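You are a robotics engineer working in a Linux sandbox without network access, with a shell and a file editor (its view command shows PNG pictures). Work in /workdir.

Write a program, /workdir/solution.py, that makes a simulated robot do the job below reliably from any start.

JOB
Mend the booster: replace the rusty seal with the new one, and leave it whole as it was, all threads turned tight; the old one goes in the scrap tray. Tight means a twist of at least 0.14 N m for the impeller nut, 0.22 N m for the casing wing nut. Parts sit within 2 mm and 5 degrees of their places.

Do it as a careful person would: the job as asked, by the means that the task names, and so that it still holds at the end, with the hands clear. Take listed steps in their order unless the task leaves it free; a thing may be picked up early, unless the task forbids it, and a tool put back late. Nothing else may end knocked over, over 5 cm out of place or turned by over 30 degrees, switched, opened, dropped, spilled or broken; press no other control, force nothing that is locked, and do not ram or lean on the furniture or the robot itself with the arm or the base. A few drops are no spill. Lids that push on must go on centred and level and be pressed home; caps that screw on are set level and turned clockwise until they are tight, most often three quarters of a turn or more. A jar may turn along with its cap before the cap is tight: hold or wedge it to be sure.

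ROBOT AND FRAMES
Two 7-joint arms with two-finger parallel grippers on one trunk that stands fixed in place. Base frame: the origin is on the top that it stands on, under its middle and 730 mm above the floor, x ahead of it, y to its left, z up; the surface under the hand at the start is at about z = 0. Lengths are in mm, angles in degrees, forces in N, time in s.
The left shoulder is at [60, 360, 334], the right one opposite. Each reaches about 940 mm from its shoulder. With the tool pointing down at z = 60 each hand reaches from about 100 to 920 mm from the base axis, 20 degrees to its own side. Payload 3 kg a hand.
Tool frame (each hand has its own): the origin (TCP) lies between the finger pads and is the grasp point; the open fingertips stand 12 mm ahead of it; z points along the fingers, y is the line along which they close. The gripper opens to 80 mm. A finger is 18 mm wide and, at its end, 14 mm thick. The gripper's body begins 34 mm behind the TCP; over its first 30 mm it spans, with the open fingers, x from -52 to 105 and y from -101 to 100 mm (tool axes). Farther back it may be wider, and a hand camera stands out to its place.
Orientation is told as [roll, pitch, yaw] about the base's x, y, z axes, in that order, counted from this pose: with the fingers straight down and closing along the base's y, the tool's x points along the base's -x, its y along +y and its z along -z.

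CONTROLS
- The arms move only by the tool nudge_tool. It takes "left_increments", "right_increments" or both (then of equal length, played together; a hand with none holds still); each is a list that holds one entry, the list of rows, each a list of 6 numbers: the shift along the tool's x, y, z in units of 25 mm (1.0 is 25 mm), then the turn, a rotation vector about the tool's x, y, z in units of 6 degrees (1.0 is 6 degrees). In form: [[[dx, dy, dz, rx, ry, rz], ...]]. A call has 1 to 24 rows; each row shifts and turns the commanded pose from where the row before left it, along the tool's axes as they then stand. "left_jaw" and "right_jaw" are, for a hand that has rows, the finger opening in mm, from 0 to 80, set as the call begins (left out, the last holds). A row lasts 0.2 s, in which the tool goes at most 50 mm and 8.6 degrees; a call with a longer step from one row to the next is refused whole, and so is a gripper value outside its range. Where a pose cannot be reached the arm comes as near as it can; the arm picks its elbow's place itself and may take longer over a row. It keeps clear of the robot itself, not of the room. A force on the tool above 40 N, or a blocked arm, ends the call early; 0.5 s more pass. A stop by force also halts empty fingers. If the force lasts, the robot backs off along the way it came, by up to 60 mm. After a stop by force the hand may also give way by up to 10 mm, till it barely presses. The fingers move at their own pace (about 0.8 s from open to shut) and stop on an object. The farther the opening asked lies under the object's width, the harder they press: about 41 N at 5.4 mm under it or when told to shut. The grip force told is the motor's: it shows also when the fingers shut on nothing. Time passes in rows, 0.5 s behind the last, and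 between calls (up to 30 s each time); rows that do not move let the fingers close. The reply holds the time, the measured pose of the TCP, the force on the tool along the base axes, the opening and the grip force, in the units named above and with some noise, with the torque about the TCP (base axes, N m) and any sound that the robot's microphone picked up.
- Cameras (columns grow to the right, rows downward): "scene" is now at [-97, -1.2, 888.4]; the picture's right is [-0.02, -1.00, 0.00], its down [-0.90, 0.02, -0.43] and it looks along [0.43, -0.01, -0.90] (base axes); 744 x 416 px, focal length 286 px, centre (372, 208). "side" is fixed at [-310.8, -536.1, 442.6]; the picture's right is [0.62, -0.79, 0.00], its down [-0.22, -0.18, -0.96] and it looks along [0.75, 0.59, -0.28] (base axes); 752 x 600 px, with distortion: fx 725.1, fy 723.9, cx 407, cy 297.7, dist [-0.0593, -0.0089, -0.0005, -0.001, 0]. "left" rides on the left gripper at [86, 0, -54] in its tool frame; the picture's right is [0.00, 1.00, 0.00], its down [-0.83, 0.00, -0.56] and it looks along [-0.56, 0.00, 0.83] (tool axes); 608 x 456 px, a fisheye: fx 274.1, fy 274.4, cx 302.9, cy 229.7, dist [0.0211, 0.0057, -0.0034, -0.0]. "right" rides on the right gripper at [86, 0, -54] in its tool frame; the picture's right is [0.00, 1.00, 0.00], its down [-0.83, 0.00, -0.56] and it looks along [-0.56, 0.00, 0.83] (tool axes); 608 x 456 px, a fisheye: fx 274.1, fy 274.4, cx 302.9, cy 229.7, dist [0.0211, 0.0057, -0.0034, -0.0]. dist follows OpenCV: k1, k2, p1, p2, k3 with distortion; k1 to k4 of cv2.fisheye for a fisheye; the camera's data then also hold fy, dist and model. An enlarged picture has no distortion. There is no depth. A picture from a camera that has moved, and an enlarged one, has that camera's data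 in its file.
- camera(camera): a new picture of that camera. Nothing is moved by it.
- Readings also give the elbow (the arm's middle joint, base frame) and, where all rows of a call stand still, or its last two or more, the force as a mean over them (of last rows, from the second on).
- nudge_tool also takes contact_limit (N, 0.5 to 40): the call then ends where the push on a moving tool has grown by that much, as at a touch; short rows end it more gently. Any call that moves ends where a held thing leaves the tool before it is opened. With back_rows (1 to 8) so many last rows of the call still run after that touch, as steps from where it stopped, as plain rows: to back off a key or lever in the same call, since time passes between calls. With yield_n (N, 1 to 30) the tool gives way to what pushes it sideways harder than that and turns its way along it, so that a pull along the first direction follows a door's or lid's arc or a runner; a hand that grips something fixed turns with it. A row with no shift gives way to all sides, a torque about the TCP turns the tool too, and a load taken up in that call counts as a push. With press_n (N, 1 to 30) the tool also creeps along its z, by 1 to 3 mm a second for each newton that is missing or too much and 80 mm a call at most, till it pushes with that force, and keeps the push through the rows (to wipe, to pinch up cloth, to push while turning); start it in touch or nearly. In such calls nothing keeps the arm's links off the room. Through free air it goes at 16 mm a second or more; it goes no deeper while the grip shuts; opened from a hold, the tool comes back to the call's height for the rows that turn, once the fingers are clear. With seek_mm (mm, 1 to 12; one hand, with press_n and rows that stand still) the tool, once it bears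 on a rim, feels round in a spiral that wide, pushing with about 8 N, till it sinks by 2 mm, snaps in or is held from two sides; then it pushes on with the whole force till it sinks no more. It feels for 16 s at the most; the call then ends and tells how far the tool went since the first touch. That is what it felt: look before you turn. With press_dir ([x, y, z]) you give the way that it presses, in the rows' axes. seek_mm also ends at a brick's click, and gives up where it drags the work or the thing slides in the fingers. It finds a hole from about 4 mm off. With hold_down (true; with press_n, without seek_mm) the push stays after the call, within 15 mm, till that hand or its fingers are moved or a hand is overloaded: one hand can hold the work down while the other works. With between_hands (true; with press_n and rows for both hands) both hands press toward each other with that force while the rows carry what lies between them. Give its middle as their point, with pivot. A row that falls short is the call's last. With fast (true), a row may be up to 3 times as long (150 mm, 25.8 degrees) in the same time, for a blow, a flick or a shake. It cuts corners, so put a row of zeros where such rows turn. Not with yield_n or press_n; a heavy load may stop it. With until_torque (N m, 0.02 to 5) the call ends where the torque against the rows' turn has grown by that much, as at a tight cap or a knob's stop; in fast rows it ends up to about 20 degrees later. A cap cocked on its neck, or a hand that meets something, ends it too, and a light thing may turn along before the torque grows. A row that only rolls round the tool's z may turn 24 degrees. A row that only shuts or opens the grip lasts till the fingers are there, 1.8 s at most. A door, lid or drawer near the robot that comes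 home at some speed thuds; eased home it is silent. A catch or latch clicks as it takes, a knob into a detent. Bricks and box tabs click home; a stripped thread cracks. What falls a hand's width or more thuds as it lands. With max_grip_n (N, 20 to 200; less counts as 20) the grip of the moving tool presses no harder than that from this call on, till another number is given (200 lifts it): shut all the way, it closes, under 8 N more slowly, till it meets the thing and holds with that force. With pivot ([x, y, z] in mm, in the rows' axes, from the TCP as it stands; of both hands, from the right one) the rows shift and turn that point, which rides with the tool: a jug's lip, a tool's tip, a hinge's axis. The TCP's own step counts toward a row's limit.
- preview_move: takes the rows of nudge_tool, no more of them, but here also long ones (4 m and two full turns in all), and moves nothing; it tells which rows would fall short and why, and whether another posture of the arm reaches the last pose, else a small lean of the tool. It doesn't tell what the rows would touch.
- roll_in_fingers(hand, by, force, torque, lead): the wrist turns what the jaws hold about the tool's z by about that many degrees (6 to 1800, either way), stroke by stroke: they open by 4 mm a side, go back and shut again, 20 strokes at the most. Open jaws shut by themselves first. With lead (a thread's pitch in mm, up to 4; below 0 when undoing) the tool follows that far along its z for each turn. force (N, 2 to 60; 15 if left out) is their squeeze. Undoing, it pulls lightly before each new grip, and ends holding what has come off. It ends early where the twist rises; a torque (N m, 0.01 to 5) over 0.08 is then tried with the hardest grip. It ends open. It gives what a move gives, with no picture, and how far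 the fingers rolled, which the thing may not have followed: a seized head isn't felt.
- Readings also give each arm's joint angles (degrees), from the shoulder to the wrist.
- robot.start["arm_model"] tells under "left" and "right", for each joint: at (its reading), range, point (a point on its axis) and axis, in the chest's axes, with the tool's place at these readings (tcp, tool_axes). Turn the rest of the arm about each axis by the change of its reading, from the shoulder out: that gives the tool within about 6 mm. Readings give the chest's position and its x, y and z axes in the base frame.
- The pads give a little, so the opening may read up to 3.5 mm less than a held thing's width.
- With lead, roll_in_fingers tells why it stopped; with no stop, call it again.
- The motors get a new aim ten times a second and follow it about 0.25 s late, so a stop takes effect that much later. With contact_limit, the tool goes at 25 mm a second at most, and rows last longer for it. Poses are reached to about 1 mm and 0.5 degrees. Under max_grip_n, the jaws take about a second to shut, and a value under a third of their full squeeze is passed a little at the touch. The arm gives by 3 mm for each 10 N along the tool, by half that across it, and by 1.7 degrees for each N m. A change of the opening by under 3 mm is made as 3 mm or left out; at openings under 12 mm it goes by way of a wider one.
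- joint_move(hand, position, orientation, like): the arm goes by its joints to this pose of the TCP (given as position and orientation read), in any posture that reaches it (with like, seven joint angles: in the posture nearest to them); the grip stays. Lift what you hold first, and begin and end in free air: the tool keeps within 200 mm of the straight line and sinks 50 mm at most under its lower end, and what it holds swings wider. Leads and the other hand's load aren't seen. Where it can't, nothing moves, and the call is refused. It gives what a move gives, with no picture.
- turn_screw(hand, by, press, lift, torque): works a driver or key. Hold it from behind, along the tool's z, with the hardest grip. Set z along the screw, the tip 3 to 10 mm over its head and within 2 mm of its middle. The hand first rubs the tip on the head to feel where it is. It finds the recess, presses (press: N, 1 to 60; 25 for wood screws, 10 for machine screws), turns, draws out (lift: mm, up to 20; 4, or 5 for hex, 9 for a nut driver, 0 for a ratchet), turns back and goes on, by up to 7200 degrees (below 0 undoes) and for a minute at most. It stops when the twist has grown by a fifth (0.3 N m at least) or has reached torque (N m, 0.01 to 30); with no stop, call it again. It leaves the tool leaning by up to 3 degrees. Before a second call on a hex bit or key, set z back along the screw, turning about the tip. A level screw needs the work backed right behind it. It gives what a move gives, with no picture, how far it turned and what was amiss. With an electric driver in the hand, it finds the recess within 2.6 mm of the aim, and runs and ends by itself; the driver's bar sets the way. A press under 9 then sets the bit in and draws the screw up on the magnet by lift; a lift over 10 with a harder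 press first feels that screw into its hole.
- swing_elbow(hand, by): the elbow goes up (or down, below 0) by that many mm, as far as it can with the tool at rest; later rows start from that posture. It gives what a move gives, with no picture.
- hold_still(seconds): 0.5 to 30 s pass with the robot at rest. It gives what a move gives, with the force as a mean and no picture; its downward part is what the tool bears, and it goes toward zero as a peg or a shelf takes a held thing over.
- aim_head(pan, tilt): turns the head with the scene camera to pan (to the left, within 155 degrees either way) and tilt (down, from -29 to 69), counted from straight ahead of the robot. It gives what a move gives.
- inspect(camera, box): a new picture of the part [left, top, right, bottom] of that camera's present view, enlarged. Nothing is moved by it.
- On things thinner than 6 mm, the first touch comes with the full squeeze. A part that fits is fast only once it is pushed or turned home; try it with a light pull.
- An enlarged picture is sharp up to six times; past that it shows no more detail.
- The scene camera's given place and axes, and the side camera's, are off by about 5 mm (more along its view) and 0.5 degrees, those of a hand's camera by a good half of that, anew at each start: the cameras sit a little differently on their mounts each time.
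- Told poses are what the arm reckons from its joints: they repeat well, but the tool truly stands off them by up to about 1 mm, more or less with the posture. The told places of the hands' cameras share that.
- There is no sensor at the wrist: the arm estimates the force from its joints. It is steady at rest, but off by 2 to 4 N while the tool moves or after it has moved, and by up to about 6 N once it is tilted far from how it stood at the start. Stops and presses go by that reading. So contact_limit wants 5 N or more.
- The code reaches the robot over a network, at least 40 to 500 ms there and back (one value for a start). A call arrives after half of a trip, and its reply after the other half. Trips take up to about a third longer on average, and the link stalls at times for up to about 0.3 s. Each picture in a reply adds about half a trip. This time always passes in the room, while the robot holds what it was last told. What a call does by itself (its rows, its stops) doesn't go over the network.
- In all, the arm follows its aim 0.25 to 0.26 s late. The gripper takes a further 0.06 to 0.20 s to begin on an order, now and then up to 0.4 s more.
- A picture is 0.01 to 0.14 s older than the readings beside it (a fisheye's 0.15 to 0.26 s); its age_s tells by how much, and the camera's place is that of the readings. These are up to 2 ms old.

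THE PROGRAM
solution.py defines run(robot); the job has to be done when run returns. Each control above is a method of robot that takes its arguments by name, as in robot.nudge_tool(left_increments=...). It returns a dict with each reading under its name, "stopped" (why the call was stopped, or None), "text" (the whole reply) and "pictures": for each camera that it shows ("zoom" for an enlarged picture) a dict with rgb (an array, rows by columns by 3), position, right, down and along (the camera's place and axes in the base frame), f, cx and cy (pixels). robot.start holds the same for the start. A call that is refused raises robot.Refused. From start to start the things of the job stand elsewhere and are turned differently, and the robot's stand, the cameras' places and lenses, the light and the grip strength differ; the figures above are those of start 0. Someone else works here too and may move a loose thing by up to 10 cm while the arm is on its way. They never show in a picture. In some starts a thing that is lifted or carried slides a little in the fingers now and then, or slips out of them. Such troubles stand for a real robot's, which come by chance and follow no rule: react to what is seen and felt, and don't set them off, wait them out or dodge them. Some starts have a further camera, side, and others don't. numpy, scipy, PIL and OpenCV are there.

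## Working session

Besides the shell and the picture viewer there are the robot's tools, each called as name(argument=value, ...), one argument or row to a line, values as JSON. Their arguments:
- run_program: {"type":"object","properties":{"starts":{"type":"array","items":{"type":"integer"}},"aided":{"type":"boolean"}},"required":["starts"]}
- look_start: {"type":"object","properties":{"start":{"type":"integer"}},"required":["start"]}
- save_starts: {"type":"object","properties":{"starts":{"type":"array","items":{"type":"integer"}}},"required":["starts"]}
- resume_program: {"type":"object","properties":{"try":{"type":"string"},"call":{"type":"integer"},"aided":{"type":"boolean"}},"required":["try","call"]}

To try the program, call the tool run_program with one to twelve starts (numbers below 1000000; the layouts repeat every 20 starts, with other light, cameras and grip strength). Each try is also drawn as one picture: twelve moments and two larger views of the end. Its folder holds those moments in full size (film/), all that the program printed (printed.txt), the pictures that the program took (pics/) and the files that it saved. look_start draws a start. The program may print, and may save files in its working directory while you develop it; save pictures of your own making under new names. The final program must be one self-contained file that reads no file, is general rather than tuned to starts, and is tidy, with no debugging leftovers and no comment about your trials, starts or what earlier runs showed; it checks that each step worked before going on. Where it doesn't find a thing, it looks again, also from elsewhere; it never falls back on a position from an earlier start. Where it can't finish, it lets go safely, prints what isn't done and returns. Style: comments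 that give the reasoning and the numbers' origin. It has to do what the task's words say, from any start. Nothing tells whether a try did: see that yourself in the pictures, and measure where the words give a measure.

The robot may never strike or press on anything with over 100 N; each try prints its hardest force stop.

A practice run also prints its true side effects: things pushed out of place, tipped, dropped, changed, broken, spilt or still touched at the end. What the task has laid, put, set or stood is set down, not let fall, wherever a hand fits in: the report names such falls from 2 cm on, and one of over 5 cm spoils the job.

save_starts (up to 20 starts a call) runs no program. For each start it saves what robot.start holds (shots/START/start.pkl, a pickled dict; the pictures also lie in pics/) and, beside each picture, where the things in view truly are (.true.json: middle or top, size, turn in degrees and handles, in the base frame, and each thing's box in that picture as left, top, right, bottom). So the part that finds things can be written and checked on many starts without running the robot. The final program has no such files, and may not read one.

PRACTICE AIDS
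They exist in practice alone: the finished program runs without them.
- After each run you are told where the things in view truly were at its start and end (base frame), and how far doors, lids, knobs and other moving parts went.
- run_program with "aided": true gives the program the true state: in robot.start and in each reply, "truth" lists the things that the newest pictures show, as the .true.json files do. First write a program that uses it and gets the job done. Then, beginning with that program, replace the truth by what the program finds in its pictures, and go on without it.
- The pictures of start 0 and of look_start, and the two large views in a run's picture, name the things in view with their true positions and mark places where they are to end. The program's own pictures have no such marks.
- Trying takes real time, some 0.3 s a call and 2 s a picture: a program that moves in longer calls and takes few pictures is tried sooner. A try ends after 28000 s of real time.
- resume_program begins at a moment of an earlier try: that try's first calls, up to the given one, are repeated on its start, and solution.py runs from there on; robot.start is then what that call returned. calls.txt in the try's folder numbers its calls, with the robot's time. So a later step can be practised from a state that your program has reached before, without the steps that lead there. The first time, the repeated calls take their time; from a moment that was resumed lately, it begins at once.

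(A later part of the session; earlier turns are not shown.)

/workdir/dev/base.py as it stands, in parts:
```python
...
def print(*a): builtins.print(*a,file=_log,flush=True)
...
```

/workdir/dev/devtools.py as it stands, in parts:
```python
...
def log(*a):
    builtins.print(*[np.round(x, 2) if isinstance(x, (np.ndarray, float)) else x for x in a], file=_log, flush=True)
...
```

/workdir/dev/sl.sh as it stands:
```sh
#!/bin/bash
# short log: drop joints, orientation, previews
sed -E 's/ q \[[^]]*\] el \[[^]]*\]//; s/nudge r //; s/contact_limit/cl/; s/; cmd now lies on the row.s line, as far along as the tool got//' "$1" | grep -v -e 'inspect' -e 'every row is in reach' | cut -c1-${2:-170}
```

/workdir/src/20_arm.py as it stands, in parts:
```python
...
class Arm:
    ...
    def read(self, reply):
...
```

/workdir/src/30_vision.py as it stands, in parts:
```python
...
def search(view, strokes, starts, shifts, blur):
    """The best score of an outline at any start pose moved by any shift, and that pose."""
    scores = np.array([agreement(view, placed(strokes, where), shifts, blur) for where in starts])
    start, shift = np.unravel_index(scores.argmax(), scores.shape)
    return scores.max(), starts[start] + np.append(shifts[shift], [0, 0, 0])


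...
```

run_program(
  starts=[420,422,425,426,428,429,430,431,432,435,444,447],
  aided=true,
)

```text
start 420: the program ran to its end; ended at 1321 s after 835 calls; force stops 0; side effects: none; picture: runs/052_start420/film.png
truly, at the start (base frame, mm): new seal middle [329.0, 146.0, 8.0], turned -34.0 degrees; closed pump impeller middle [305.0, 40.0, 113.0], turned -90.0 degrees; blue booster casing middle [293.0, 40.0, 116.0], turned -90.0 degrees; impeller nut middle [305.0, 40.0, 125.0], turned -90.0 degrees; casing wing nut middle [305.0, 98.0, 137.0], turned -90.0 degrees; casing wing nut middle [305.0, -18.0, 137.0], turned -90.0 degrees; scrap tray top [281.0, -105.0, 4.0], turned 35.0 degrees; booster pump leaflet middle [537.0, 45.0, 133.0], turned -99.0 degrees
truly, at the end (base frame, mm): new seal middle [305.0, 40.0, 90.0], turned -179.0 degrees; closed pump impeller middle [305.0, 40.0, 113.0], turned -88.0 degrees; blue booster casing middle [294.0, 40.0, 116.0], turned -90.0 degrees; impeller nut middle [305.0, 40.0, 125.0], turned 91.0 degrees; casing wing nut middle [305.0, 98.0, 137.0], turned 93.0 degrees; casing wing nut middle [305.0, -18.0, 137.0], turned 71.0 degrees; rusty seal middle [283.0, -106.0, 12.0], turned -86.0 degrees; scrap tray top [281.0, -105.0, 4.0], turned 35.0 degrees; scrap tray middle [281.0, -105.0, 13.0], turned 35.0 degrees; booster pump leaflet middle [537.0, 45.0, 133.0], turned -99.0 degrees
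The booster is mended.

start 422: the program ran to its end; ended at 1298 s after 796 calls; force stops 0; side effects: none; picture: runs/052_start422/film.png
truly, at the start (base frame, mm): new seal middle [169.0, 206.0, 8.0], turned 99.0 degrees; blue booster casing middle [293.0, 40.0, 116.0], turned -90.0 degrees; impeller nut middle [305.0, 40.0, 125.0], turned -90.0 degrees; casing wing nut middle [305.0, 98.0, 137.0], turned -90.0 degrees; casing wing nut middle [305.0, -18.0, 137.0], turned -90.0 degrees; scrap tray top [285.0, -160.0, 4.0], turned -90.0 degrees; booster pump leaflet middle [586.0, -82.0, 133.0], turned -85.0 degrees
truly, at the end (base frame, mm): new seal middle [305.0, 40.0, 90.0], turned 63.0 degrees; blue booster casing middle [294.0, 40.0, 116.0], turned -90.0 degrees; impeller nut middle [305.0, 40.0, 125.0], turned 93.0 degrees; casing wing nut middle [305.0, 98.0, 137.0], turned 79.0 degrees; casing wing nut middle [305.0, -18.0, 137.0], turned -100.0 degrees; rusty seal middle [295.0, -160.0, 12.0], turned -150.0 degrees; scrap tray top [285.0, -160.0, 4.0], turned -90.0 degrees; scrap tray middle [285.0, -160.0, 13.0], turned -90.0 degrees; booster pump leaflet middle [586.0, -82.0, 133.0], turned -85.0 degrees
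The booster is mended.

start 425: the program ran to its end; ended at 1434 s after 906 calls; force stops 0; side effects: none; picture: runs/052_start425/film.png
truly, at the start (base frame, mm): new seal middle [183.0, 200.0, 8.0], turned 169.0 degrees; blue booster casing middle [243.0, 90.0, 116.0], turned -90.0 degrees; impeller nut middle [255.0, 90.0, 125.0], turned -90.0 degrees; casing wing nut middle [255.0, 148.0, 137.0], turned -90.0 degrees; casing wing nut middle [255.0, 32.0, 137.0], turned -90.0 degrees; scrap tray top [303.0, -55.0, 4.0], turned 18.0 degrees; booster pump leaflet middle [527.0, 169.0, 133.0], turned -82.0 degrees
truly, at the end (base frame, mm): new seal middle [255.0, 90.0, 90.0], turned -82.0 degrees; blue booster casing middle [244.0, 90.0, 116.0], turned -90.0 degrees; impeller nut middle [255.0, 90.0, 125.0], turned -49.0 degrees; casing wing nut middle [255.0, 148.0, 137.0], turned 128.0 degrees; casing wing nut middle [255.0, 32.0, 137.0], turned -128.0 degrees; rusty seal middle [304.0, -55.0, 12.0], turned -88.0 degrees; scrap tray top [303.0, -55.0, 4.0], turned 18.0 degrees; scrap tray middle [303.0, -55.0, 13.0], turned 18.0 degrees; booster pump leaflet middle [527.0, 169.0, 133.0], turned -82.0 degrees
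Trying again: the rusty seal slipped out of the fingers.
Trying again: the impeller nut has slid in the fingers.
The booster is mended.

start 426: the program ran to its end; ended at 614 s after 345 calls; force stops 6, the hardest at 56 N; side effects: none; picture: runs/052_start426/film.png
truly, at the start (base frame, mm): new seal middle [276.0, 75.0, 8.0], turned 51.0 degrees; blue booster casing middle [293.0, -60.0, 116.0], turned -90.0 degrees; impeller nut middle [305.0, -60.0, 125.0], turned -90.0 degrees; casing wing nut middle [305.0, -2.0, 137.0], turned -90.0 degrees; casing wing nut middle [305.0, -118.0, 137.0], turned -90.0 degrees; scrap tray top [188.0, -80.0, 4.0], turned 82.0 degrees; booster pump leaflet middle [596.0, 4.0, 133.0], turned -90.0 degrees
truly, at the end (base frame, mm): new seal middle [276.0, 75.0, 8.0], turned 51.0 degrees; blue booster casing middle [398.0, -263.0, 34.0], turned -40.0 degrees; casing wing nut middle [450.0, 15.0, 10.0], turned 152.0 degrees; casing wing nut middle [450.0, -150.0, 10.0], turned -151.0 degrees; rusty seal middle [304.0, -60.0, 106.0], turned -94.0 degrees; scrap tray top [188.0, -80.0, 4.0], turned 82.0 degrees; scrap tray middle [188.0, -80.0, 13.0], turned 82.0 degrees; booster pump leaflet middle [596.0, 4.0, 133.0], turned -90.0 degrees
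Trying again: the right wing nut slipped out of the fingers.
Trying again: the rusty seal slipped out of the fingers.
Trying again: the arm was stopped as it rose (stopped in row 2 (right hand): the force on the tool passed its limit at 51 N (the readings are from after the stop); the commanded pose is now the measured one).
Trying again: the arm was stopped as it rose (stopped in row 2 (right hand): the force on the tool passed its limit at 51 N (the readings are from after the stop); the commanded pose is now the measured one).
Trying again: the arm was stopped as it rose (stopped in row 2 (right hand): the force on the tool passed its limit at 53 N (the readings are from after the stop); the commanded pose is now the measured one).
Trying again: the arm was stopped as it rose (stopped in row 2 (right hand): the force on the tool passed its limit at 55 N (the readings are from after the stop); the commanded pose is now the measured one).
Stopped: the same step went wrong five times.
Not done: scrap the rusty seal, put on the new seal, put on the spacer, put on the impeller, put on the impeller nut, put on the casing, put on the right wing nut, put on the left wing nut, tighten the right wing nut, tighten the left wing nut, check the scrap tray.

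start 428: the program ran to its end; ended at 556 s after 308 calls; force stops 5, the hardest at 57 N; side effects: none; picture: runs/052_start428/film.png
truly, at the start (base frame, mm): new seal middle [146.0, -10.0, 8.0], turned 149.0 degrees; blue booster casing middle [294.0, 40.0, 116.0], turned -90.0 degrees; impeller nut middle [305.0, 40.0, 125.0], turned -90.0 degrees; casing wing nut middle [305.0, 98.0, 137.0], turned -90.0 degrees; casing wing nut middle [305.0, -18.0, 137.0], turned -90.0 degrees; scrap tray top [327.0, -103.0, 4.0], turned 70.0 degrees; booster pump leaflet middle [584.0, 97.0, 133.0], turned -83.0 degrees
truly, at the end (base frame, mm): new seal middle [146.0, -10.0, 8.0], turned 149.0 degrees; white seal spacer middle [435.0, -120.0, 5.0], turned -130.0 degrees; closed pump impeller middle [211.0, -75.0, 6.0], turned -150.0 degrees; blue booster casing middle [415.0, -265.0, 34.0], turned -30.0 degrees; casing wing nut middle [391.0, -358.0, 10.0], turned -158.0 degrees; casing wing nut middle [436.0, -60.0, 10.0], turned -174.0 degrees; rusty seal middle [305.0, 40.0, 103.0], turned -92.0 degrees; scrap tray top [327.0, -103.0, 4.0], turned 70.0 degrees; scrap tray middle [327.0, -103.0, 13.0], turned 70.0 degrees; booster pump leaflet middle [584.0, 97.0, 133.0], turned -83.0 degrees
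Trying again: the rusty seal slipped out of the fingers.
Trying again: the arm was stopped as it rose (stopped in row 2 (right hand): the force on the tool passed its limit at 48 N (the readings are from after the stop); the commanded pose is now the measured one).
Trying again: the arm was stopped as it rose (stopped in row 2 (right hand): the force on the tool passed its limit at 49 N (the readings are from after the stop); the commanded pose is now the measured one).
Trying again: the arm was stopped as it rose (stopped in row 2 (right hand): the force on the tool passed its limit at 47 N (the readings are from after the stop); the commanded pose is now the measured one).
Trying again: the arm was stopped as it rose (stopped in row 2 (right hand): the force on the tool passed its limit at 52 N (the readings are from after the stop); the commanded pose is now the measured one).
Stopped: the same step went wrong five times.
Not done: scrap the rusty seal, put on the new seal, put on the spacer, put on the impeller, put on the impeller nut, put on the casing, put on the right wing nut, put on the left wing nut, tighten the right wing nut, tighten the left wing nut, check the scrap tray.

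start 429: the program ran to its end; ended at 1349 s after 782 calls; force stops 0; side effects: none; picture: runs/052_start429/film.png
truly, at the start (base frame, mm): new seal middle [253.0, 170.0, 8.0], turned -162.0 degrees; closed pump impeller middle [255.0, 40.0, 113.0], turned -90.0 degrees; blue booster casing middle [243.0, 40.0, 116.0], turned -90.0 degrees; impeller nut middle [255.0, 40.0, 125.0], turned -90.0 degrees; casing wing nut middle [255.0, 98.0, 137.0], turned -90.0 degrees; casing wing nut middle [255.0, -18.0, 137.0], turned -90.0 degrees; scrap tray top [253.0, -102.0, 4.0], turned 93.0 degrees; booster pump leaflet middle [546.0, -22.0, 133.0], turned -89.0 degrees
truly, at the end (base frame, mm): new seal middle [255.0, 40.0, 90.0], turned 163.0 degrees; closed pump impeller middle [255.0, 40.0, 113.0], turned -88.0 degrees; blue booster casing middle [244.0, 40.0, 116.0], turned -91.0 degrees; impeller nut middle [255.0, 40.0, 125.0], turned 96.0 degrees; casing wing nut middle [255.0, 98.0, 137.0], turned 45.0 degrees; casing wing nut middle [255.0, -18.0, 137.0], turned -34.0 degrees; rusty seal middle [253.0, -100.0, 12.0], turned -88.0 degrees; scrap tray top [253.0, -102.0, 4.0], turned 93.0 degrees; scrap tray middle [253.0, -102.0, 13.0], turned 93.0 degrees; booster pump leaflet middle [546.0, -22.0, 133.0], turned -89.0 degrees
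The booster is mended.

start 430: the program ran to its end; ended at 1575 s after 971 calls; force stops 0; side effects: none; picture: runs/052_start430/film.png
truly, at the start (base frame, mm): new seal middle [125.0, 119.0, 8.0], turned -32.0 degrees; blue booster casing middle [243.0, -10.0, 116.0], turned -90.0 degrees; impeller nut middle [255.0, -10.0, 125.0], turned -90.0 degrees; casing wing nut middle [255.0, 48.0, 137.0], turned -90.0 degrees; casing wing nut middle [255.0, -68.0, 137.0], turned -90.0 degrees; scrap tray top [258.0, -160.0, 4.0], turned -36.0 degrees; booster pump leaflet middle [494.0, -46.0, 133.0], turned -83.0 degrees
truly, at the end (base frame, mm): new seal middle [255.0, -10.0, 90.0], turned -67.0 degrees; blue booster casing middle [244.0, -10.0, 116.0], turned -91.0 degrees; impeller nut middle [255.0, -10.0, 125.0], turned -146.0 degrees; casing wing nut middle [255.0, 48.0, 137.0], turned 68.0 degrees; casing wing nut middle [255.0, -68.0, 137.0], turned -76.0 degrees; rusty seal middle [260.0, -160.0, 12.0], turned 54.0 degrees; scrap tray top [258.0, -160.0, 4.0], turned -36.0 degrees; scrap tray middle [258.0, -160.0, 13.0], turned -36.0 degrees; booster pump leaflet middle [494.0, -46.0, 133.0], turned -83.0 degrees
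Trying again: the impeller nut slipped out of the fingers.
Trying again: the casing has slid in the fingers.
Trying again: the casing has slid in the fingers.
Trying again: the left wing nut slipped out of the fingers.
salvage left wing nut tilt 0 lean -15 (0,) 805
The booster is mended.

start 431: the program ran to its end; ended at 1607 s after 869 calls; force stops 0; side effects: none; picture: runs/052_start431/film.png
truly, at the start (base frame, mm): new seal middle [138.0, -4.0, 8.0], turned 173.0 degrees; blue booster casing middle [293.0, 40.0, 116.0], turned -90.0 degrees; impeller nut middle [305.0, 40.0, 125.0], turned -90.0 degrees; casing wing nut middle [305.0, 98.0, 137.0], turned -90.0 degrees; casing wing nut middle [305.0, -18.0, 137.0], turned -90.0 degrees; scrap tray top [256.0, -85.0, 4.0], turned -173.0 degrees; booster pump leaflet middle [503.0, -89.0, 133.0], turned -92.0 degrees
truly, at the end (base frame, mm): new seal middle [305.0, 40.0, 90.0], turned 137.0 degrees; blue booster casing middle [294.0, 40.0, 116.0], turned -90.0 degrees; impeller nut middle [305.0, 40.0, 125.0], turned 83.0 degrees; casing wing nut middle [315.0, 211.0, 10.0], turned -87.0 degrees; casing wing nut middle [347.0, -194.0, 10.0], turned -82.0 degrees; rusty seal middle [256.0, -85.0, 12.0], turned -84.0 degrees; scrap tray top [256.0, -85.0, 4.0], turned -173.0 degrees; booster pump leaflet middle [503.0, -89.0, 133.0], turned -92.0 degrees; scrap tray middle [256.0, -85.0, 13.0], turned -173.0 degrees
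salvage right wing nut tilt 0 lean -15 (0,) 570
salvage right wing nut tilt 0 lean 0 (0,) 620
salvage right wing nut tilt 0 lean 0 (0,) 662
salvage right wing nut tilt 0 lean 0 (0,) 706
salvage right wing nut tilt 0 lean 0 (0,) 750
salvage right wing nut tilt 0 lean 0 (0,) 795
salvage right wing nut tilt 0 lean 0 (0,) 839
Stopped: the right wing nut couldn't be stood upright.
Not done: put on the right wing nut, put on the left wing nut, tighten the right wing nut, tighten the left wing nut, check the scrap tray.

start 432: the program ran to its end; ended at 1350 s after 903 calls; force stops 1, the hardest at 40 N; side effects: none; picture: runs/052_start432/film.png
truly, at the start (base frame, mm): new seal middle [105.0, 128.0, 8.0], turned -45.0 degrees; blue booster casing middle [244.0, 90.0, 116.0], turned -90.0 degrees; impeller nut middle [255.0, 90.0, 125.0], turned -90.0 degrees; casing wing nut middle [255.0, 148.0, 137.0], turned -90.0 degrees; casing wing nut middle [255.0, 32.0, 137.0], turned -90.0 degrees; scrap tray top [238.0, -51.0, 4.0], turned 12.0 degrees; booster pump leaflet middle [465.0, -4.0, 133.0], turned -84.0 degrees; scrap tray middle [238.0, -51.0, 13.0], turned 12.0 degrees
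truly, at the end (base frame, mm): new seal middle [255.0, 90.0, 90.0], turned 13.0 degrees; blue booster casing middle [244.0, 90.0, 116.0], turned -90.0 degrees; impeller nut middle [255.0, 90.0, 125.0], turned 39.0 degrees; casing wing nut middle [255.0, 148.0, 137.0], turned 54.0 degrees; casing wing nut middle [255.0, 32.0, 137.0], turned -60.0 degrees; rusty seal middle [240.0, -52.0, 12.0], turned -77.0 degrees; scrap tray top [238.0, -51.0, 4.0], turned 12.0 degrees; scrap tray middle [238.0, -51.0, 13.0], turned 12.0 degrees; booster pump leaflet middle [465.0, -4.0, 133.0], turned -84.0 degrees
Trying again: the arm was stopped on its way (out of reach).
The booster is mended.

start 435: the program ran to its end; ended at 1606 s after 2091 calls; force stops 1, the hardest at 40 N; side effects: none; picture: runs/052_start435/film.png
truly, at the start (base frame, mm): new seal middle [82.0, 62.0, 8.0], turned 88.0 degrees; closed pump impeller middle [305.0, 40.0, 113.0], turned -90.0 degrees; blue booster casing middle [293.0, 40.0, 116.0], turned -90.0 degrees; impeller nut middle [305.0, 40.0, 125.0], turned -90.0 degrees; casing wing nut middle [305.0, 98.0, 137.0], turned -90.0 degrees; casing wing nut middle [305.0, -18.0, 137.0], turned -90.0 degrees; scrap tray top [271.0, -99.0, 4.0], turned -144.0 degrees; booster pump leaflet middle [488.0, 70.0, 133.0], turned -92.0 degrees
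truly, at the end (base frame, mm): new seal middle [305.0, 40.0, 90.0], turned 21.0 degrees; closed pump impeller middle [305.0, 40.0, 113.0], turned -91.0 degrees; blue booster casing middle [294.0, 40.0, 116.0], turned -91.0 degrees; impeller nut middle [305.0, 40.0, 125.0], turned 85.0 degrees; casing wing nut middle [305.0, 98.0, 137.0], turned 60.0 degrees; casing wing nut middle [305.0, -18.0, 137.0], turned -48.0 degrees; rusty seal middle [272.0, -99.0, 12.0], turned -84.0 degrees; scrap tray top [271.0, -99.0, 4.0], turned -144.0 degrees; scrap tray middle [271.0, -99.0, 13.0], turned -144.0 degrees; booster pump leaflet middle [488.0, 70.0, 133.0], turned -92.0 degrees
Trying again: the left wing nut slipped out of the fingers.
Trying again: the right wing nut slipped out of the fingers.
The booster is mended.

start 444: the program ran to its end; ended at 1447 s after 882 calls; force stops 0; side effects: none; picture: runs/052_start444/film.png
truly, at the start (base frame, mm): new seal middle [143.0, 265.0, 8.0], turned 28.0 degrees; blue booster casing middle [293.0, 40.0, 116.0], turned -90.0 degrees; impeller nut middle [305.0, 40.0, 125.0], turned -90.0 degrees; casing wing nut middle [305.0, 98.0, 137.0], turned -90.0 degrees; casing wing nut middle [305.0, -18.0, 137.0], turned -90.0 degrees; scrap tray top [285.0, -160.0, 4.0], turned -90.0 degrees; booster pump leaflet middle [545.0, 5.0, 133.0], turned -95.0 degrees; scrap tray middle [285.0, -160.0, 13.0], turned -90.0 degrees
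truly, at the end (base frame, mm): new seal middle [305.0, 40.0, 90.0], turned 2.0 degrees; blue booster casing middle [294.0, 40.0, 116.0], turned -90.0 degrees; impeller nut middle [305.0, 40.0, 125.0], turned 89.0 degrees; casing wing nut middle [305.0, 98.0, 137.0], turned 64.0 degrees; casing wing nut middle [305.0, -18.0, 137.0], turned -55.0 degrees; rusty seal middle [296.0, -160.0, 12.0], turned -150.0 degrees; scrap tray top [285.0, -160.0, 4.0], turned -90.0 degrees; scrap tray middle [285.0, -160.0, 13.0], turned -90.0 degrees; booster pump leaflet middle [545.0, 5.0, 133.0], turned -95.0 degrees
The booster is mended.

start 447: the program ran to its end; ended at 1605 s after 1071 calls; force stops 0; side effects: none; picture: runs/052_start447/film.png
truly, at the start (base frame, mm): new seal middle [116.0, 212.0, 8.0], turned -98.0 degrees; blue booster casing middle [193.0, 90.0, 116.0], turned -90.0 degrees; casing wing nut middle [205.0, 148.0, 137.0], turned -90.0 degrees; casing wing nut middle [205.0, 32.0, 137.0], turned -90.0 degrees; scrap tray top [208.0, -55.0, 4.0], turned -126.0 degrees; booster pump leaflet middle [483.0, -28.0, 133.0], turned -93.0 degrees
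truly, at the end (base frame, mm): new seal middle [205.0, 90.0, 90.0], turned -102.0 degrees; blue booster casing middle [194.0, 90.0, 116.0], turned -90.0 degrees; casing wing nut middle [205.0, 148.0, 137.0], turned 94.0 degrees; casing wing nut middle [205.0, 32.0, 137.0], turned -109.0 degrees; rusty seal middle [210.0, -54.0, 12.0], turned -66.0 degrees; scrap tray top [208.0, -55.0, 4.0], turned -126.0 degrees; scrap tray middle [208.0, -55.0, 13.0], turned -126.0 degrees; booster pump leaflet middle [483.0, -28.0, 133.0], turned -93.0 degrees
Trying again: the impeller slipped out of the fingers.
Trying again: the impeller nut has slid in the fingers.
Trying again: the left wing nut slipped out of the fingers.
The booster is mended.
```

```bash
cd /workdir; for s in 426 428 425; do echo == $s; awk '/STEP scrap/{f=1} f' runs/052_start$s/log.txt | head -24 > /tmp/x.txt; bash dev/sl.sh /tmp/x.txt 190 | grep -v swing; done
```

```text
== 426
STEP scrap rusty seal 329
  #331 t596 6  [507.5, -315.8, 215.4] [-0.2, -0.2, 19.8] F [-1.3, -1.4, -1.4] Mz -0.19 op 34.0 g 0.2  
  #333 t600 13 jaw=35.0 [305.3, -59.7, 214.8] [0.0, -0.1, 89.9] F [0.3, 0.5, 0.8] Mz 0.01 op 34.0 g 0.0  
  #334 t601 4  [305.7, -59.6, 160.8] [0.0, 0.0, 89.9] F [-0.5, -1.1, -0.5] Mz 0.16 op 34.0 g 0.1  
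FIT pump rusty seal [304.99 -60.47  81.85  -0.04   0.     0.  ] share 0.78 guess [ 0.  -0.3 -0.2  0.   0.   0. ] true [305. -60.  82.   0.   0.   0.]
  #336 t603 6  [305.0, -60.1, 118.0] [0.0, 0.0, 89.9] F [-0.1, -1.5, -0.9] Mz 0.03 op 34.0 g 0.1  
  #337 t604 2  [305.1, -60.0, 118.2] [0.0, 0.0, 89.9] F [-0.1, -1.5, -1.0] Mz 0.02 op 34.0 g 0.0  
  #338 t606 6 cl=8 [305.2, -59.9, 101.9] [0.0, 0.0, 89.9] F [0.1, -1.0, -1.5] Mz 0.04 op 34.0 g 0.3  
  #339 t607 1 jaw=0.0 [305.1, -59.9, 102.0] [0.0, 0.0, 89.9] F [-0.6, -1.2, -1.3] Mz 0.04 op 27.1 g 31.9  
  #340 t610 14  [305.0, -60.7, 132.0] [0.0, 0.0, 89.9] F [0.0, -3.0, -1.5] Mz -0.24 op 7.3 g 32.6  12: the force on the tool passed its limit at 52 N (the readings are from after the stop); 
PRINT Trying again: the rusty seal slipped out of the fingers.
  #341 t610 4  [305.0, -60.7, 132.0] [0.0, 0.0, 89.9] F [1.6, -1.5, -2.1] Mz -0.27 op 7.3 g 32.6  2: the force on the tool passed its limit at 51 N (the readings are from after the stop); cm
PRINT Trying again: the arm was stopped as it rose (stopped in row 2 (right hand): the force on the tool passed its limit at 51 N (the readings are from after the stop); the commanded pose i
  #342 t611 4  [305.0, -60.7, 132.0] [0.0, 0.0, 89.9] F [1.0, -1.5, -1.0] Mz -0.18 op 7.3 g 31.8  2: the force on the tool passed its limit at 51 N (the readings are from after the stop); cm
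PRINT Trying again: the arm was stopped as it rose (stopped in row 2 (right hand): the force on the tool passed its limit at 51 N (the readings are from after the stop); the commanded pose i
  #343 t612 4  [305.0, -60.7, 132.1] [0.0, 0.0, 89.9] F [1.0, -1.2, -1.8] Mz -0.15 op 7.3 g 32.5  2: the force on the tool passed its limit at 53 N (the readings are from after the stop); cm
PRINT Trying again: the arm was stopped as it rose (stopped in row 2 (right hand): the force on the tool passed its limit at 53 N (the readings are from after the stop); the commanded pose i
  #344 t613 4  [305.0, -60.7, 132.2] [0.0, 0.0, 89.9] F [2.1, -0.4, -2.5] Mz -0.27 op 7.3 g 31.8  2: the force on the tool passed its limit at 55 N (the readings are from after the stop); cm
PRINT Trying again: the arm was stopped as it rose (stopped in row 2 (right hand): the force on the tool passed its limit at 55 N (the readings are from after the stop); the commanded pose i
PRINT Stopped: the same step went wrong five times.
  #345 t614 6  [305.0, -60.8, 132.4] [0.0, 0.1, 89.9] F [0.8, -0.9, -0.9] Mz -0.2 op 7.5 g 31.9  2: the force on the tool passed its limit at 56 N (the readings are from after the stop); cmd
== 428
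STEP scrap rusty seal 293
  #295 t540 6  [434.2, -120.4, 215.7] [-0.1, 0.0, 49.8] F [-1.0, 0.9, -0.1] Mz -0.22 op 34.0 g 0.0  
  #297 t543 8 jaw=35.0 [304.3, 39.9, 215.5] [0.1, 0.3, 90.2] F [-0.8, -0.4, 0.2] Mz -0.19 op 34.0 g 0.0  
  #298 t544 4  [304.7, 39.2, 161.5] [0.2, 0.3, 90.1] F [-0.2, -0.6, 0.3] Mz -0.08 op 34.0 g 0.1  
FIT pump rusty seal [304.32  39.68  82.27   0.09   0.     0.  ] share 0.80 guess [-0.3 -0.3  0.3  0.   0.   0. ] true [305.  40.  82.   0.   0.   0.]
  #300 t546 6  [304.3, 40.0, 118.3] [0.2, 0.2, 90.2] F [0.5, 0.5, 0.1] Mz -0.27 op 34.0 g 0.1  
  #301 t548 6 cl=8 [304.3, 39.8, 101.8] [0.2, 0.3, 90.1] F [0.7, -1.1, 0.3] Mz -0.18 op 34.0 g 0.0  
  #302 t549 1 jaw=0.0 [304.4, 39.8, 101.9] [0.1, 0.2, 90.1] F [1.1, -1.1, 0.7] Mz -0.2 op 27.0 g 33.7  
  #303 t551 14  [304.7, 40.9, 131.0] [0.0, 0.1, 90.2] F [-0.3, -0.6, -0.5] Mz -0.42 op 7.3 g 33.9  9: the held thing left the tool; cmd is now the measured one 
PRINT Trying again: the rusty seal slipped out of the fingers.
  #304 t552 4  [304.7, 40.9, 131.0] [0.0, 0.1, 90.2] F [-0.3, -0.4, 0.1] Mz -0.5 op 7.3 g 34.3  2: the force on the tool passed its limit at 48 N (the readings are from after the stop); cmd 
PRINT Trying again: the arm was stopped as it rose (stopped in row 2 (right hand): the force on the tool passed its limit at 48 N (the readings are from after the stop); the commanded pose i
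  #305 t553 4  [304.6, 40.9, 131.0] [0.0, 0.1, 90.2] F [-0.6, -0.7, -0.1] Mz -0.41 op 7.3 g 34.0  2: the force on the tool passed its limit at 49 N (the readings are from after the stop); cm
PRINT Trying again: the arm was stopped as it rose (stopped in row 2 (right hand): the force on the tool passed its limit at 49 N (the readings are from after the stop); the commanded pose i
  #306 t554 4  [304.7, 40.9, 131.0] [0.0, 0.1, 90.2] F [-0.1, -0.4, -0.3] Mz -0.5 op 7.3 g 33.6  2: the force on the tool passed its limit at 47 N (the readings are from after the stop); cmd
PRINT Trying again: the arm was stopped as it rose (stopped in row 2 (right hand): the force on the tool passed its limit at 47 N (the readings are from after the stop); the commanded pose i
  #307 t555 4  [304.7, 40.9, 131.1] [0.0, 0.1, 90.2] F [0.4, 0.0, -0.3] Mz -0.51 op 7.3 g 33.8  2: the force on the tool passed its limit at 52 N (the readings are from after the stop); cmd 
PRINT Trying again: the arm was stopped as it rose (stopped in row 2 (right hand): the force on the tool passed its limit at 52 N (the readings are from after the stop); the commanded pose i
PRINT Stopped: the same step went wrong five times.
  #308 t556 6  [304.4, 40.5, 131.7] [0.0, 0.2, 90.2] F [0.6, 1.0, 0.2] Mz -0.44 op 7.3 g 34.0  2: the force on the tool passed its limit at 57 N (the readings are from after the stop); cmd i
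PRINT Not done: scrap the rusty seal, put on the new seal, put on the spacer, put on the impeller, put on the impeller nut, put on the casing, put on the right wing nut, put on the left wing
== 425
STEP scrap rusty seal 326
  #327 t580 6  [360.7, -149.9, 214.9] [0.3, 0.2, 70.4] F [-0.7, 1.0, -0.4] Mz -0.31 op 34.0 g 0.0  
  #330 t583 9 jaw=35.0 [255.9, 89.8, 216.0] [0.3, -0.2, 89.9] F [-0.7, -0.5, 1.2] Mz -0.04 op 34.0 g 0.0  
  #331 t585 4  [255.8, 90.0, 161.9] [0.2, -0.2, 89.8] F [-0.1, 0.6, 0.5] Mz 0.01 op 34.0 g 0.0  
FIT pump rusty seal [254.82  89.7   82.45   0.12   0.     0.  ] share 0.72 guess [ 0.1 -0.3  0.4  0.   0.   0. ] true [255.  90.  82.   0.   0.   0.]
  #334 t588 6  [255.0, 90.4, 119.2] [0.2, -0.3, 89.9] F [1.2, 0.5, 0.5] Mz 0.16 op 34.0 g 0.1  
  #335 t589 2  [254.9, 90.4, 117.9] [0.2, -0.3, 89.9] F [1.2, 1.2, 0.9] Mz 0.05 op 34.0 g 0.0  
  #336 t590 2  [255.1, 89.3, 118.3] [0.2, -0.3, 89.9] F [0.2, 0.8, 0.6] Mz 0.02 op 34.0 g 0.0  
  #337 t592 6 cl=8 [254.7, 90.5, 102.0] [0.2, -0.3, 89.9] F [0.8, 1.5, 0.3] Mz 0.13 op 34.0 g 0.1  
  #338 t593 1 jaw=0.0 [254.8, 90.4, 102.0] [0.2, -0.3, 89.9] F [1.3, 1.2, 0.5] Mz 0.12 op 27.0 g 35.4  
  #339 t595 14  [254.9, 90.7, 144.2] [0.2, -0.3, 89.9] F [-0.6, -0.5, -0.4] Mz -0.12 op 0.0 g 27.8  11: the held thing left the tool; cmd is now the measured one 
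PRINT Trying again: the rusty seal slipped out of the fingers.
  #341 t597 3  [254.8, 90.0, 215.0] [0.2, -0.3, 89.9] F [0.6, 1.4, 0.0] Mz -0.21 op 0.0 g 27.7  
  #343 t598 2 jaw=35.0 [254.8, 90.1, 214.9] [0.2, -0.2, 89.9] F [0.4, 1.4, 0.1] Mz -0.2 op 35.0 g 0.0  
FIT pump rusty seal [254.65  90.14 110.79   0.12   0.     0.  ] share 0.89 guess [-0.1  0.2 28.8  0.   0.   0. ] true [255.  90. 110.   0.   1.   0.]
  #345 t600 4 jaw=35.0 [254.0, 89.8, 160.7] [0.2, -0.2, 89.9] F [0.3, 0.1, 1.2] Mz 0.05 op 35.0 g 0.1  
```

View /workdir/runs/052_start426/film.png

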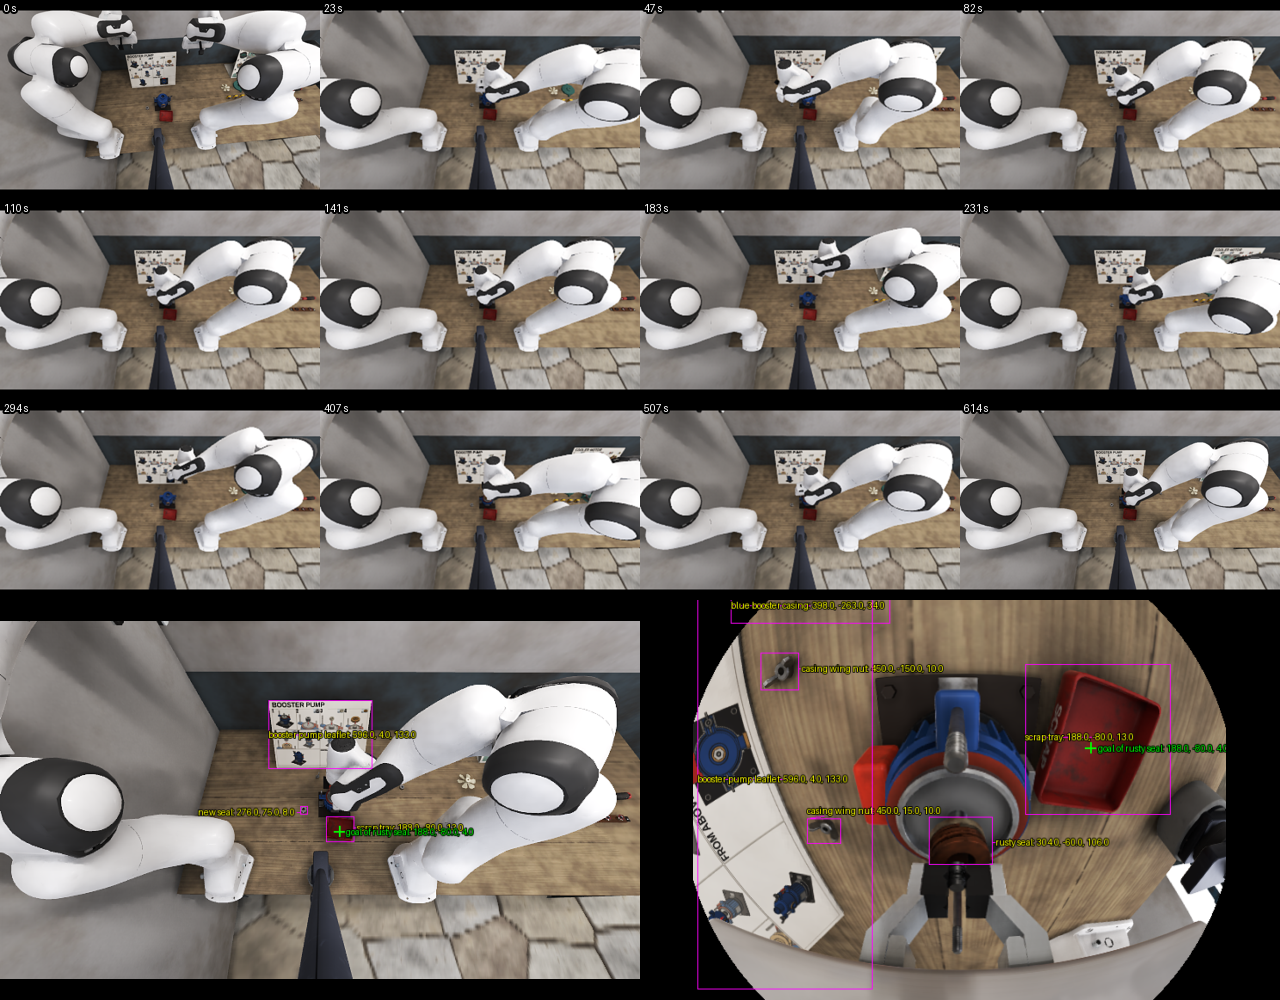

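```bash
cd /workdir && python3 - <<'E'
import re,glob
for f in sorted(glob.glob('runs/05[02]_*/log.txt')+glob.glob('runs/036_*/log.txt')):
    s=open(f).read()
    if 'STEP scrap' not in s: continue
    a=s[s.index('STEP scrap'):]; b=a[a.index('STEP install'):] if 'STEP install' in a else ''; a=a[:len(a)-len(b)]
    g=re.search(r'jaw=0.0 .* g ([\d.]+)',a).group(1)
    t=[l for l in a.split('\n') if 'contact_limit' in l][-1]
    m=re.search(r'\[[^]]*, ([\d.]+)\] (\[[^]]*\]).* op ([\d.]+)',t)
    fr=re.search(r'contact_limit=28.0 .*F \[[^]]*, ([-\d.]+)\]',b)
    print(f[5:17],'grip',g,'touch z',m.group(1),m.group(2),'op',m.group(3),'fric',fr and fr.group(1),'slips',s.count('slipped out'),s.count('has slid'))
E
awk '/STEP install right wing/{f=1} f' runs/052_start431/log.txt | grep -v "inspect\|preview\|swing" | head -75 > /tmp/x.txt; bash dev/sl.sh /tmp/x.txt 150 | grep "FIT\|HOLD\|cl=\|jaw="
```

```text
036_start236 grip 28.8 touch z 24.3 [0.1, -0.1, 109.1] op 27.0 fric 14.5 slips 0 1
036_start241 grip 36.2 touch z 26.9 [0.0, -11.9, -179.8] op 27.0 fric 13.7 slips 1 0
036_start244 grip 27.1 touch z 24.4 [0.2, -0.1, 29.7] op 27.3 fric 5.2 slips 0 1
036_start247 grip 30.8 touch z 29.8 [-0.1, 0.2, 114.0] op 26.7 fric 17.4 slips 0 0
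036_start255 grip 34.7 touch z 24.7 [0.1, -0.3, 95.8] op 27.0 fric 16.3 slips 0 3
036_start324 grip 26.8 touch z 25.1 [-0.1, 0.1, 30.1] op 27.4 fric 12.2 slips 0 0
036_start327 grip 37.5 touch z 24.3 [0.0, 0.0, 113.9] op 27.0 fric 11.8 slips 0 0
036_start330 grip 45.1 touch z 26.5 [-0.2, -12.2, -126.2] op 26.9 fric 6.7 slips 0 0
036_start332 grip 40.8 touch z 24.4 [-0.1, 0.2, 102.8] op 27.0 fric 15.4 slips 0 0
036_start335 grip 37.8 touch z 27.8 [-0.1, 0.0, 96.4] op 26.5 fric None slips 1 0
036_start337 grip 42.1 touch z 24.5 [-0.1, 0.0, 79.2] op 26.9 fric 17.1 slips 0 0
036_start338 grip 29.9 touch z 28.3 [0.2, -19.9, -150.1] op 27.1 fric 0.2 slips 0 1
050_start412 grip 35.9 touch z 24.0 [0.2, 0.1, 103.2] op 27.0 fric 10.0 slips 1 0
050_start413 grip 39.2 touch z 24.4 [-0.3, 0.0, 83.0] op 27.1 fric 19.1 slips 0 0
050_start414 grip 31.6 touch z 23.9 [0.1, 0.2, 98.8] op 27.0 fric 14.2 slips 0 0
050_start415 grip 30.8 touch z 23.9 [-0.2, 0.0, 96.0] op 27.1 fric 18.8 slips 2 1
050_start416 grip 35.7 touch z 30.3 [0.0, 0.2, 108.7] op 26.6 fric 15.5 slips 0 0
050_start417 grip 38.2 touch z 24.2 [0.3, 0.0, 79.1] op 27.0 fric 15.6 slips 0 0
050_start418 grip 32.2 touch z 27.8 [0.1, -20.0, -135.3] op 27.2 fric 19.2 slips 0 0
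050_start419 grip 41.2 touch z 23.9 [0.0, 0.0, 83.9] op 26.9 fric 8.2 slips 0 0
050_start421 grip 39.5 touch z 27.5 [0.0, -11.8, -179.8] op 27.0 fric 7.0 slips 0 2
050_start423 grip 37.0 touch z 26.8 [0.0, -20.2, -165.0] op 27.2 fric 7.4 slips 0 0
050_start427 grip 36.1 touch z 24.5 [0.0, 0.1, 112.0] op 27.0 fric 8.1 slips 0 0
052_start420 grip 33.0 touch z 23.5 [-0.1, -0.1, 93.9] op 27.2 fric 4.8 slips 0 0
052_start422 grip 25.8 touch z 24.2 [0.0, -0.2, 29.8] op 27.2 fric 10.7 slips 0 0
052_start425 grip 35.4 touch z 24.2 [0.0, 0.0, 91.8] op 27.0 fric 7.9 slips 1 1
052_start426 grip 31.9 touch z 101.9 [0.0, 0.0, 89.9] op 34.0 fric None slips 2 0
052_start428 grip 33.7 touch z 101.8 [0.2, 0.3, 90.1] op 34.0 fric None slips 1 0
052_start429 grip 32.4 touch z 23.4 [0.0, 0.2, 91.7] op 27.0 fric 11.1 slips 0 0
052_start430 grip 29.4 touch z 26.3 [-0.1, -11.9, -126.2] op 27.2 fric 15.3 slips 2 2
052_start431 grip 44.4 touch z 23.2 [0.1, 0.0, 96.0] op 27.0 fric 12.0 slips 0 0
052_start432 grip 25.9 touch z 23.7 [0.1, -0.3, 103.0] op 27.3 fric 9.4 slips 0 0
052_start435 grip 41.8 touch z 24.0 [-0.2, -0.1, 96.1] op 26.9 fric 18.5 slips 2 0
052_start444 grip 34.9 touch z 25.3 [0.0, -0.2, 30.4] op 27.0 fric 13.8 slips 0 0
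052_start447 grip 30.9 touch z 24.5 [0.0, 0.0, 114.1] op 27.1 fric 13.9 slips 2 1
FIT fit15 right wing nut [ 404.51  208.52    0.   -104.16    0.      0.  ] share 0.81 guess [-0.4 -1.1  0.  -4.2  0.   0. ] true [ 405.  210.    0. -1
  #556 t998 24 jaw=39.0 [405.3, 208.3, 215.3] [0.0, -0.3, 75.7] F [0.7, -0.2, 1.0] Mz 0.01 op 38.9 g 0.1  
FIT fit4 right wing nut [402.61 207.01   0.   -90.7    0.     0.  ] share 0.01 guess [-1.9 -1.5  0.  13.5  0.   0. ] true [ 348.  191.    0. -103.    
FIT fit15 right wing nut [407.44 197.57   0.   -89.3    0.     0.  ] share 0.12 guess [  2.9 -11.    0.   14.9   0.    0. ] true [ 348.  191.    0. -1
FIT fit110 right wing nut [ 346.5   190.56    0.   -103.86    0.      0.  ] share 0.69 guess [-58.  -18.    0.    0.3   0.    0. ] true [ 348.  191.  
FIT fit5 right wing nut [ 346.5   190.32    0.   -104.82    0.      0.  ] share 0.79 guess [ 0.  -0.2  0.  -1.   0.   0. ] true [ 348.  191.    0. -10
HOLD right wing nut [347.84 190.08  19.55 -10.   -15.  ] 36.84 44.84 (0,)
  #577 t1025 16 jaw=44.83799290151609 [400.6, 180.8, 215.9] [0.2, 14.9, -10.1] F [-0.2, -2.1, 0.4] Mz -0.18 op 44.8 g 0.1  
  #581 t1034 24 cl=8 [388.5, 182.8, 169.7] [0.3, 14.8, -10.1] F [0.5, -0.1, 2.4] Mz -0.1 op 44.8 g 0.1  
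  #582 t1035 3 cl=8 [387.6, 183.4, 166.2] [0.3, 14.8, -10.1] F [1.8, -0.7, 2.4] Mz -0.06 op 44.8 g 0.1  
  #584 t1041 24 cl=8 [375.0, 185.7, 119.5] [0.3, 14.8, -10.1] F [0.5, 0.1, 1.2] Mz -0.06 op 44.8 g 0.1  
  #585 t1043 3 cl=8 [373.9, 185.4, 115.6] [0.3, 14.8, -10.1] F [0.8, -0.1, 1.7] Mz 0.08 op 44.8 g 0.1  
  #587 t1050 24 cl=8 [362.0, 187.9, 69.0] [0.3, 14.8, -10.1] F [0.4, -0.5, 2.1] Mz -0.03 op 44.8 g 0.1  
  #588 t1051 3 cl=8 [360.6, 187.8, 65.2] [0.3, 14.8, -10.1] F [-0.2, -0.8, 2.1] Mz -0.08 op 44.8 g 0.0  
  #590 t1057 24 cl=8 [347.9, 190.0, 18.8] [0.3, 14.9, -10.1] F [1.0, -0.1, 1.7] Mz 0.05 op 44.8 g 0.0  
  #591 t1059 3 cl=8 [347.1, 190.4, 15.3] [0.3, 14.8, -10.1] F [0.4, 0.7, 1.6] Mz 0.05 op 44.8 g 0.0  
  #593 t1061 1 jaw=30.83799290151609 [347.2, 190.3, 15.3] [0.3, 14.8, -10.1] F [0.4, 0.7, 1.7] Mz 0.05 op 35.5 g 33.8  
  #594 t1062 1 jaw=0.0 [347.2, 190.3, 15.3] [0.3, 14.8, -10.1] F [0.3, 0.7, 1.7] Mz 0.05 op 35.5 g 43.7  
  #603 t1076 6 cl=8 [343.4, -194.7, 21.2] [0.2, -0.1, 9.8] F [-0.6, -0.1, 1.9] Mz 0.03 op 35.5 g 43.7  
  #604 t1078 10 cl=6 [343.9, -195.0, 16.7] [0.2, -0.1, 9.8] F [0.3, 0.4, 1.6] Mz 0.05 op 35.5 g 43.5  7: TOUCH 
  #605 t1079 1 jaw=43.5 [343.4, -194.8, 16.4] [0.2, -0.1, 9.8] F [0.4, 0.4, 0.5] Mz 0.03 op 43.7 g 0.0  
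FIT fallen right wing nut [ 347.17 -195.21    2.9    97.76   -1.28   -1.13] share 0.63 guess [ 1.9 -0.3 -7.1 97.8 -1.3 -1.1] true [ 348. -195.    0.  
FIT fit4 right wing nut [ 346.11 -195.08    0.    -83.13    0.      0.  ] share 0.88 guess [ -1.1   0.1   0.  -83.1   0.    0. ] true [ 348. -195.    
HOLD right wing nut [ 346.07 -195.08   19.73   10.      0.  ] 36.85 48.85 (0,)
  #623 t1119 24 jaw=48.85430532362133 [345.8, -195.3, 214.5] [0.2, 0.2, 9.8] F [0.6, -0.1, 1.2] Mz -0.03 op 48.5 g 0.1  
  #624 t1120 1 jaw=48.85430532362133 [345.8, -195.2, 214.6] [0.2, 0.2, 10.1] F [0.6, 0.0, 1.3] Mz -0.02 op 48.5 g 0.1  
  #626 t1126 24 cl=8 [345.8, -194.7, 167.8] [0.2, 0.2, 10.1] F [0.4, 0.8, 2.1] Mz 0.19 op 48.5 g 0.1  
  #627 t1127 2 cl=8 [345.8, -195.0, 165.2] [0.2, 0.2, 10.1] F [0.6, 1.5, 2.0] Mz 0.17 op 48.5 g 0.1  
  #629 t1134 24 cl=8 [345.7, -194.8, 117.3] [0.2, 0.2, 10.1] F [0.4, 0.1, 1.8] Mz -0.01 op 48.5 g 0.1  
  #630 t1135 2 cl=8 [345.6, -195.6, 114.6] [0.2, 0.2, 10.1] F [1.5, 1.1, 2.6] Mz -0.08 op 48.5 g 0.0  
  #631 t1140 24 cl=8 [345.5, -195.1, 66.8] [0.2, 0.2, 10.1] F [0.9, 0.3, 1.6] Mz 0.12 op 48.5 g 0.1  
  #632 t1141 2 cl=8 [345.5, -195.2, 64.7] [0.2, 0.2, 10.1] F [1.2, 0.5, 1.7] Mz 0.12 op 48.5 g 0.0  
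  #633 t1147 24 cl=8 [345.6, -195.0, 17.3] [0.2, 0.2, 10.1] F [0.2, 1.0, 1.5] Mz 0.01 op 48.5 g 0.1  
  #634 t1148 2 cl=8 [345.6, -195.1, 15.0] [0.2, 0.2, 10.1] F [0.7, 0.2, 0.9] Mz -0.1 op 48.5 g 0.0  
  #635 t1149 1 jaw=30.854305323621332 [345.6, -195.1, 15.1] [0.2, 0.2, 10.1] F [0.7, 0.3, 0.9] Mz -0.1 op 35.5 g 34.3  
  #636 t1150 1 jaw=0.0 [345.6, -195.1, 15.1] [0.2, 0.2, 10.1] F [0.8, 0.3, 0.9] Mz -0.09 op 35.5 g 43.2  
  #645 t1162 6 cl=8 [344.2, -195.1, 19.8] [0.0, 0.0, 10.1] F [0.9, -0.7, 1.8] Mz 0.01 op 35.5 g 43.4  
  #646 t1164 10 cl=6 [343.9, -195.4, 15.1] [0.0, 0.0, 10.1] F [0.2, 0.0, 1.7] Mz -0.02 op 35.5 g 42.9  7: TOUCH 
  #647 t1166 1 jaw=43.5 [344.0, -195.3, 15.0] [0.0, 0.0, 10.1] F [0.3, 0.0, 1.9] Mz -0.03 op 43.7 g 0.0  
FIT fallen right wing nut [ 345.46 -195.58    2.16   96.82    0.32    1.31] share 0.63 guess [ 1.  -0.2 -7.8 96.8  0.3  1.3] true [ 346. -195.    0.  
FIT fit4 right wing nut [ 345.01 -195.65    0.    -83.17    0.      0.  ] share 0.87 guess [ -0.4  -0.1   0.  -83.2   0.    0. ] true [ 346. -195.    
HOLD right wing nut [ 344.97 -195.66   19.73   10.      0.  ] 36.85 48.85 (0,)
  #665 t1204 24 jaw=48.85428712306725 [344.9, -194.7, 215.6] [-0.1, 0.4, 9.7] F [0.1, -0.1, -0.4] Mz -0.13 op 48.5 g 0.1  
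```

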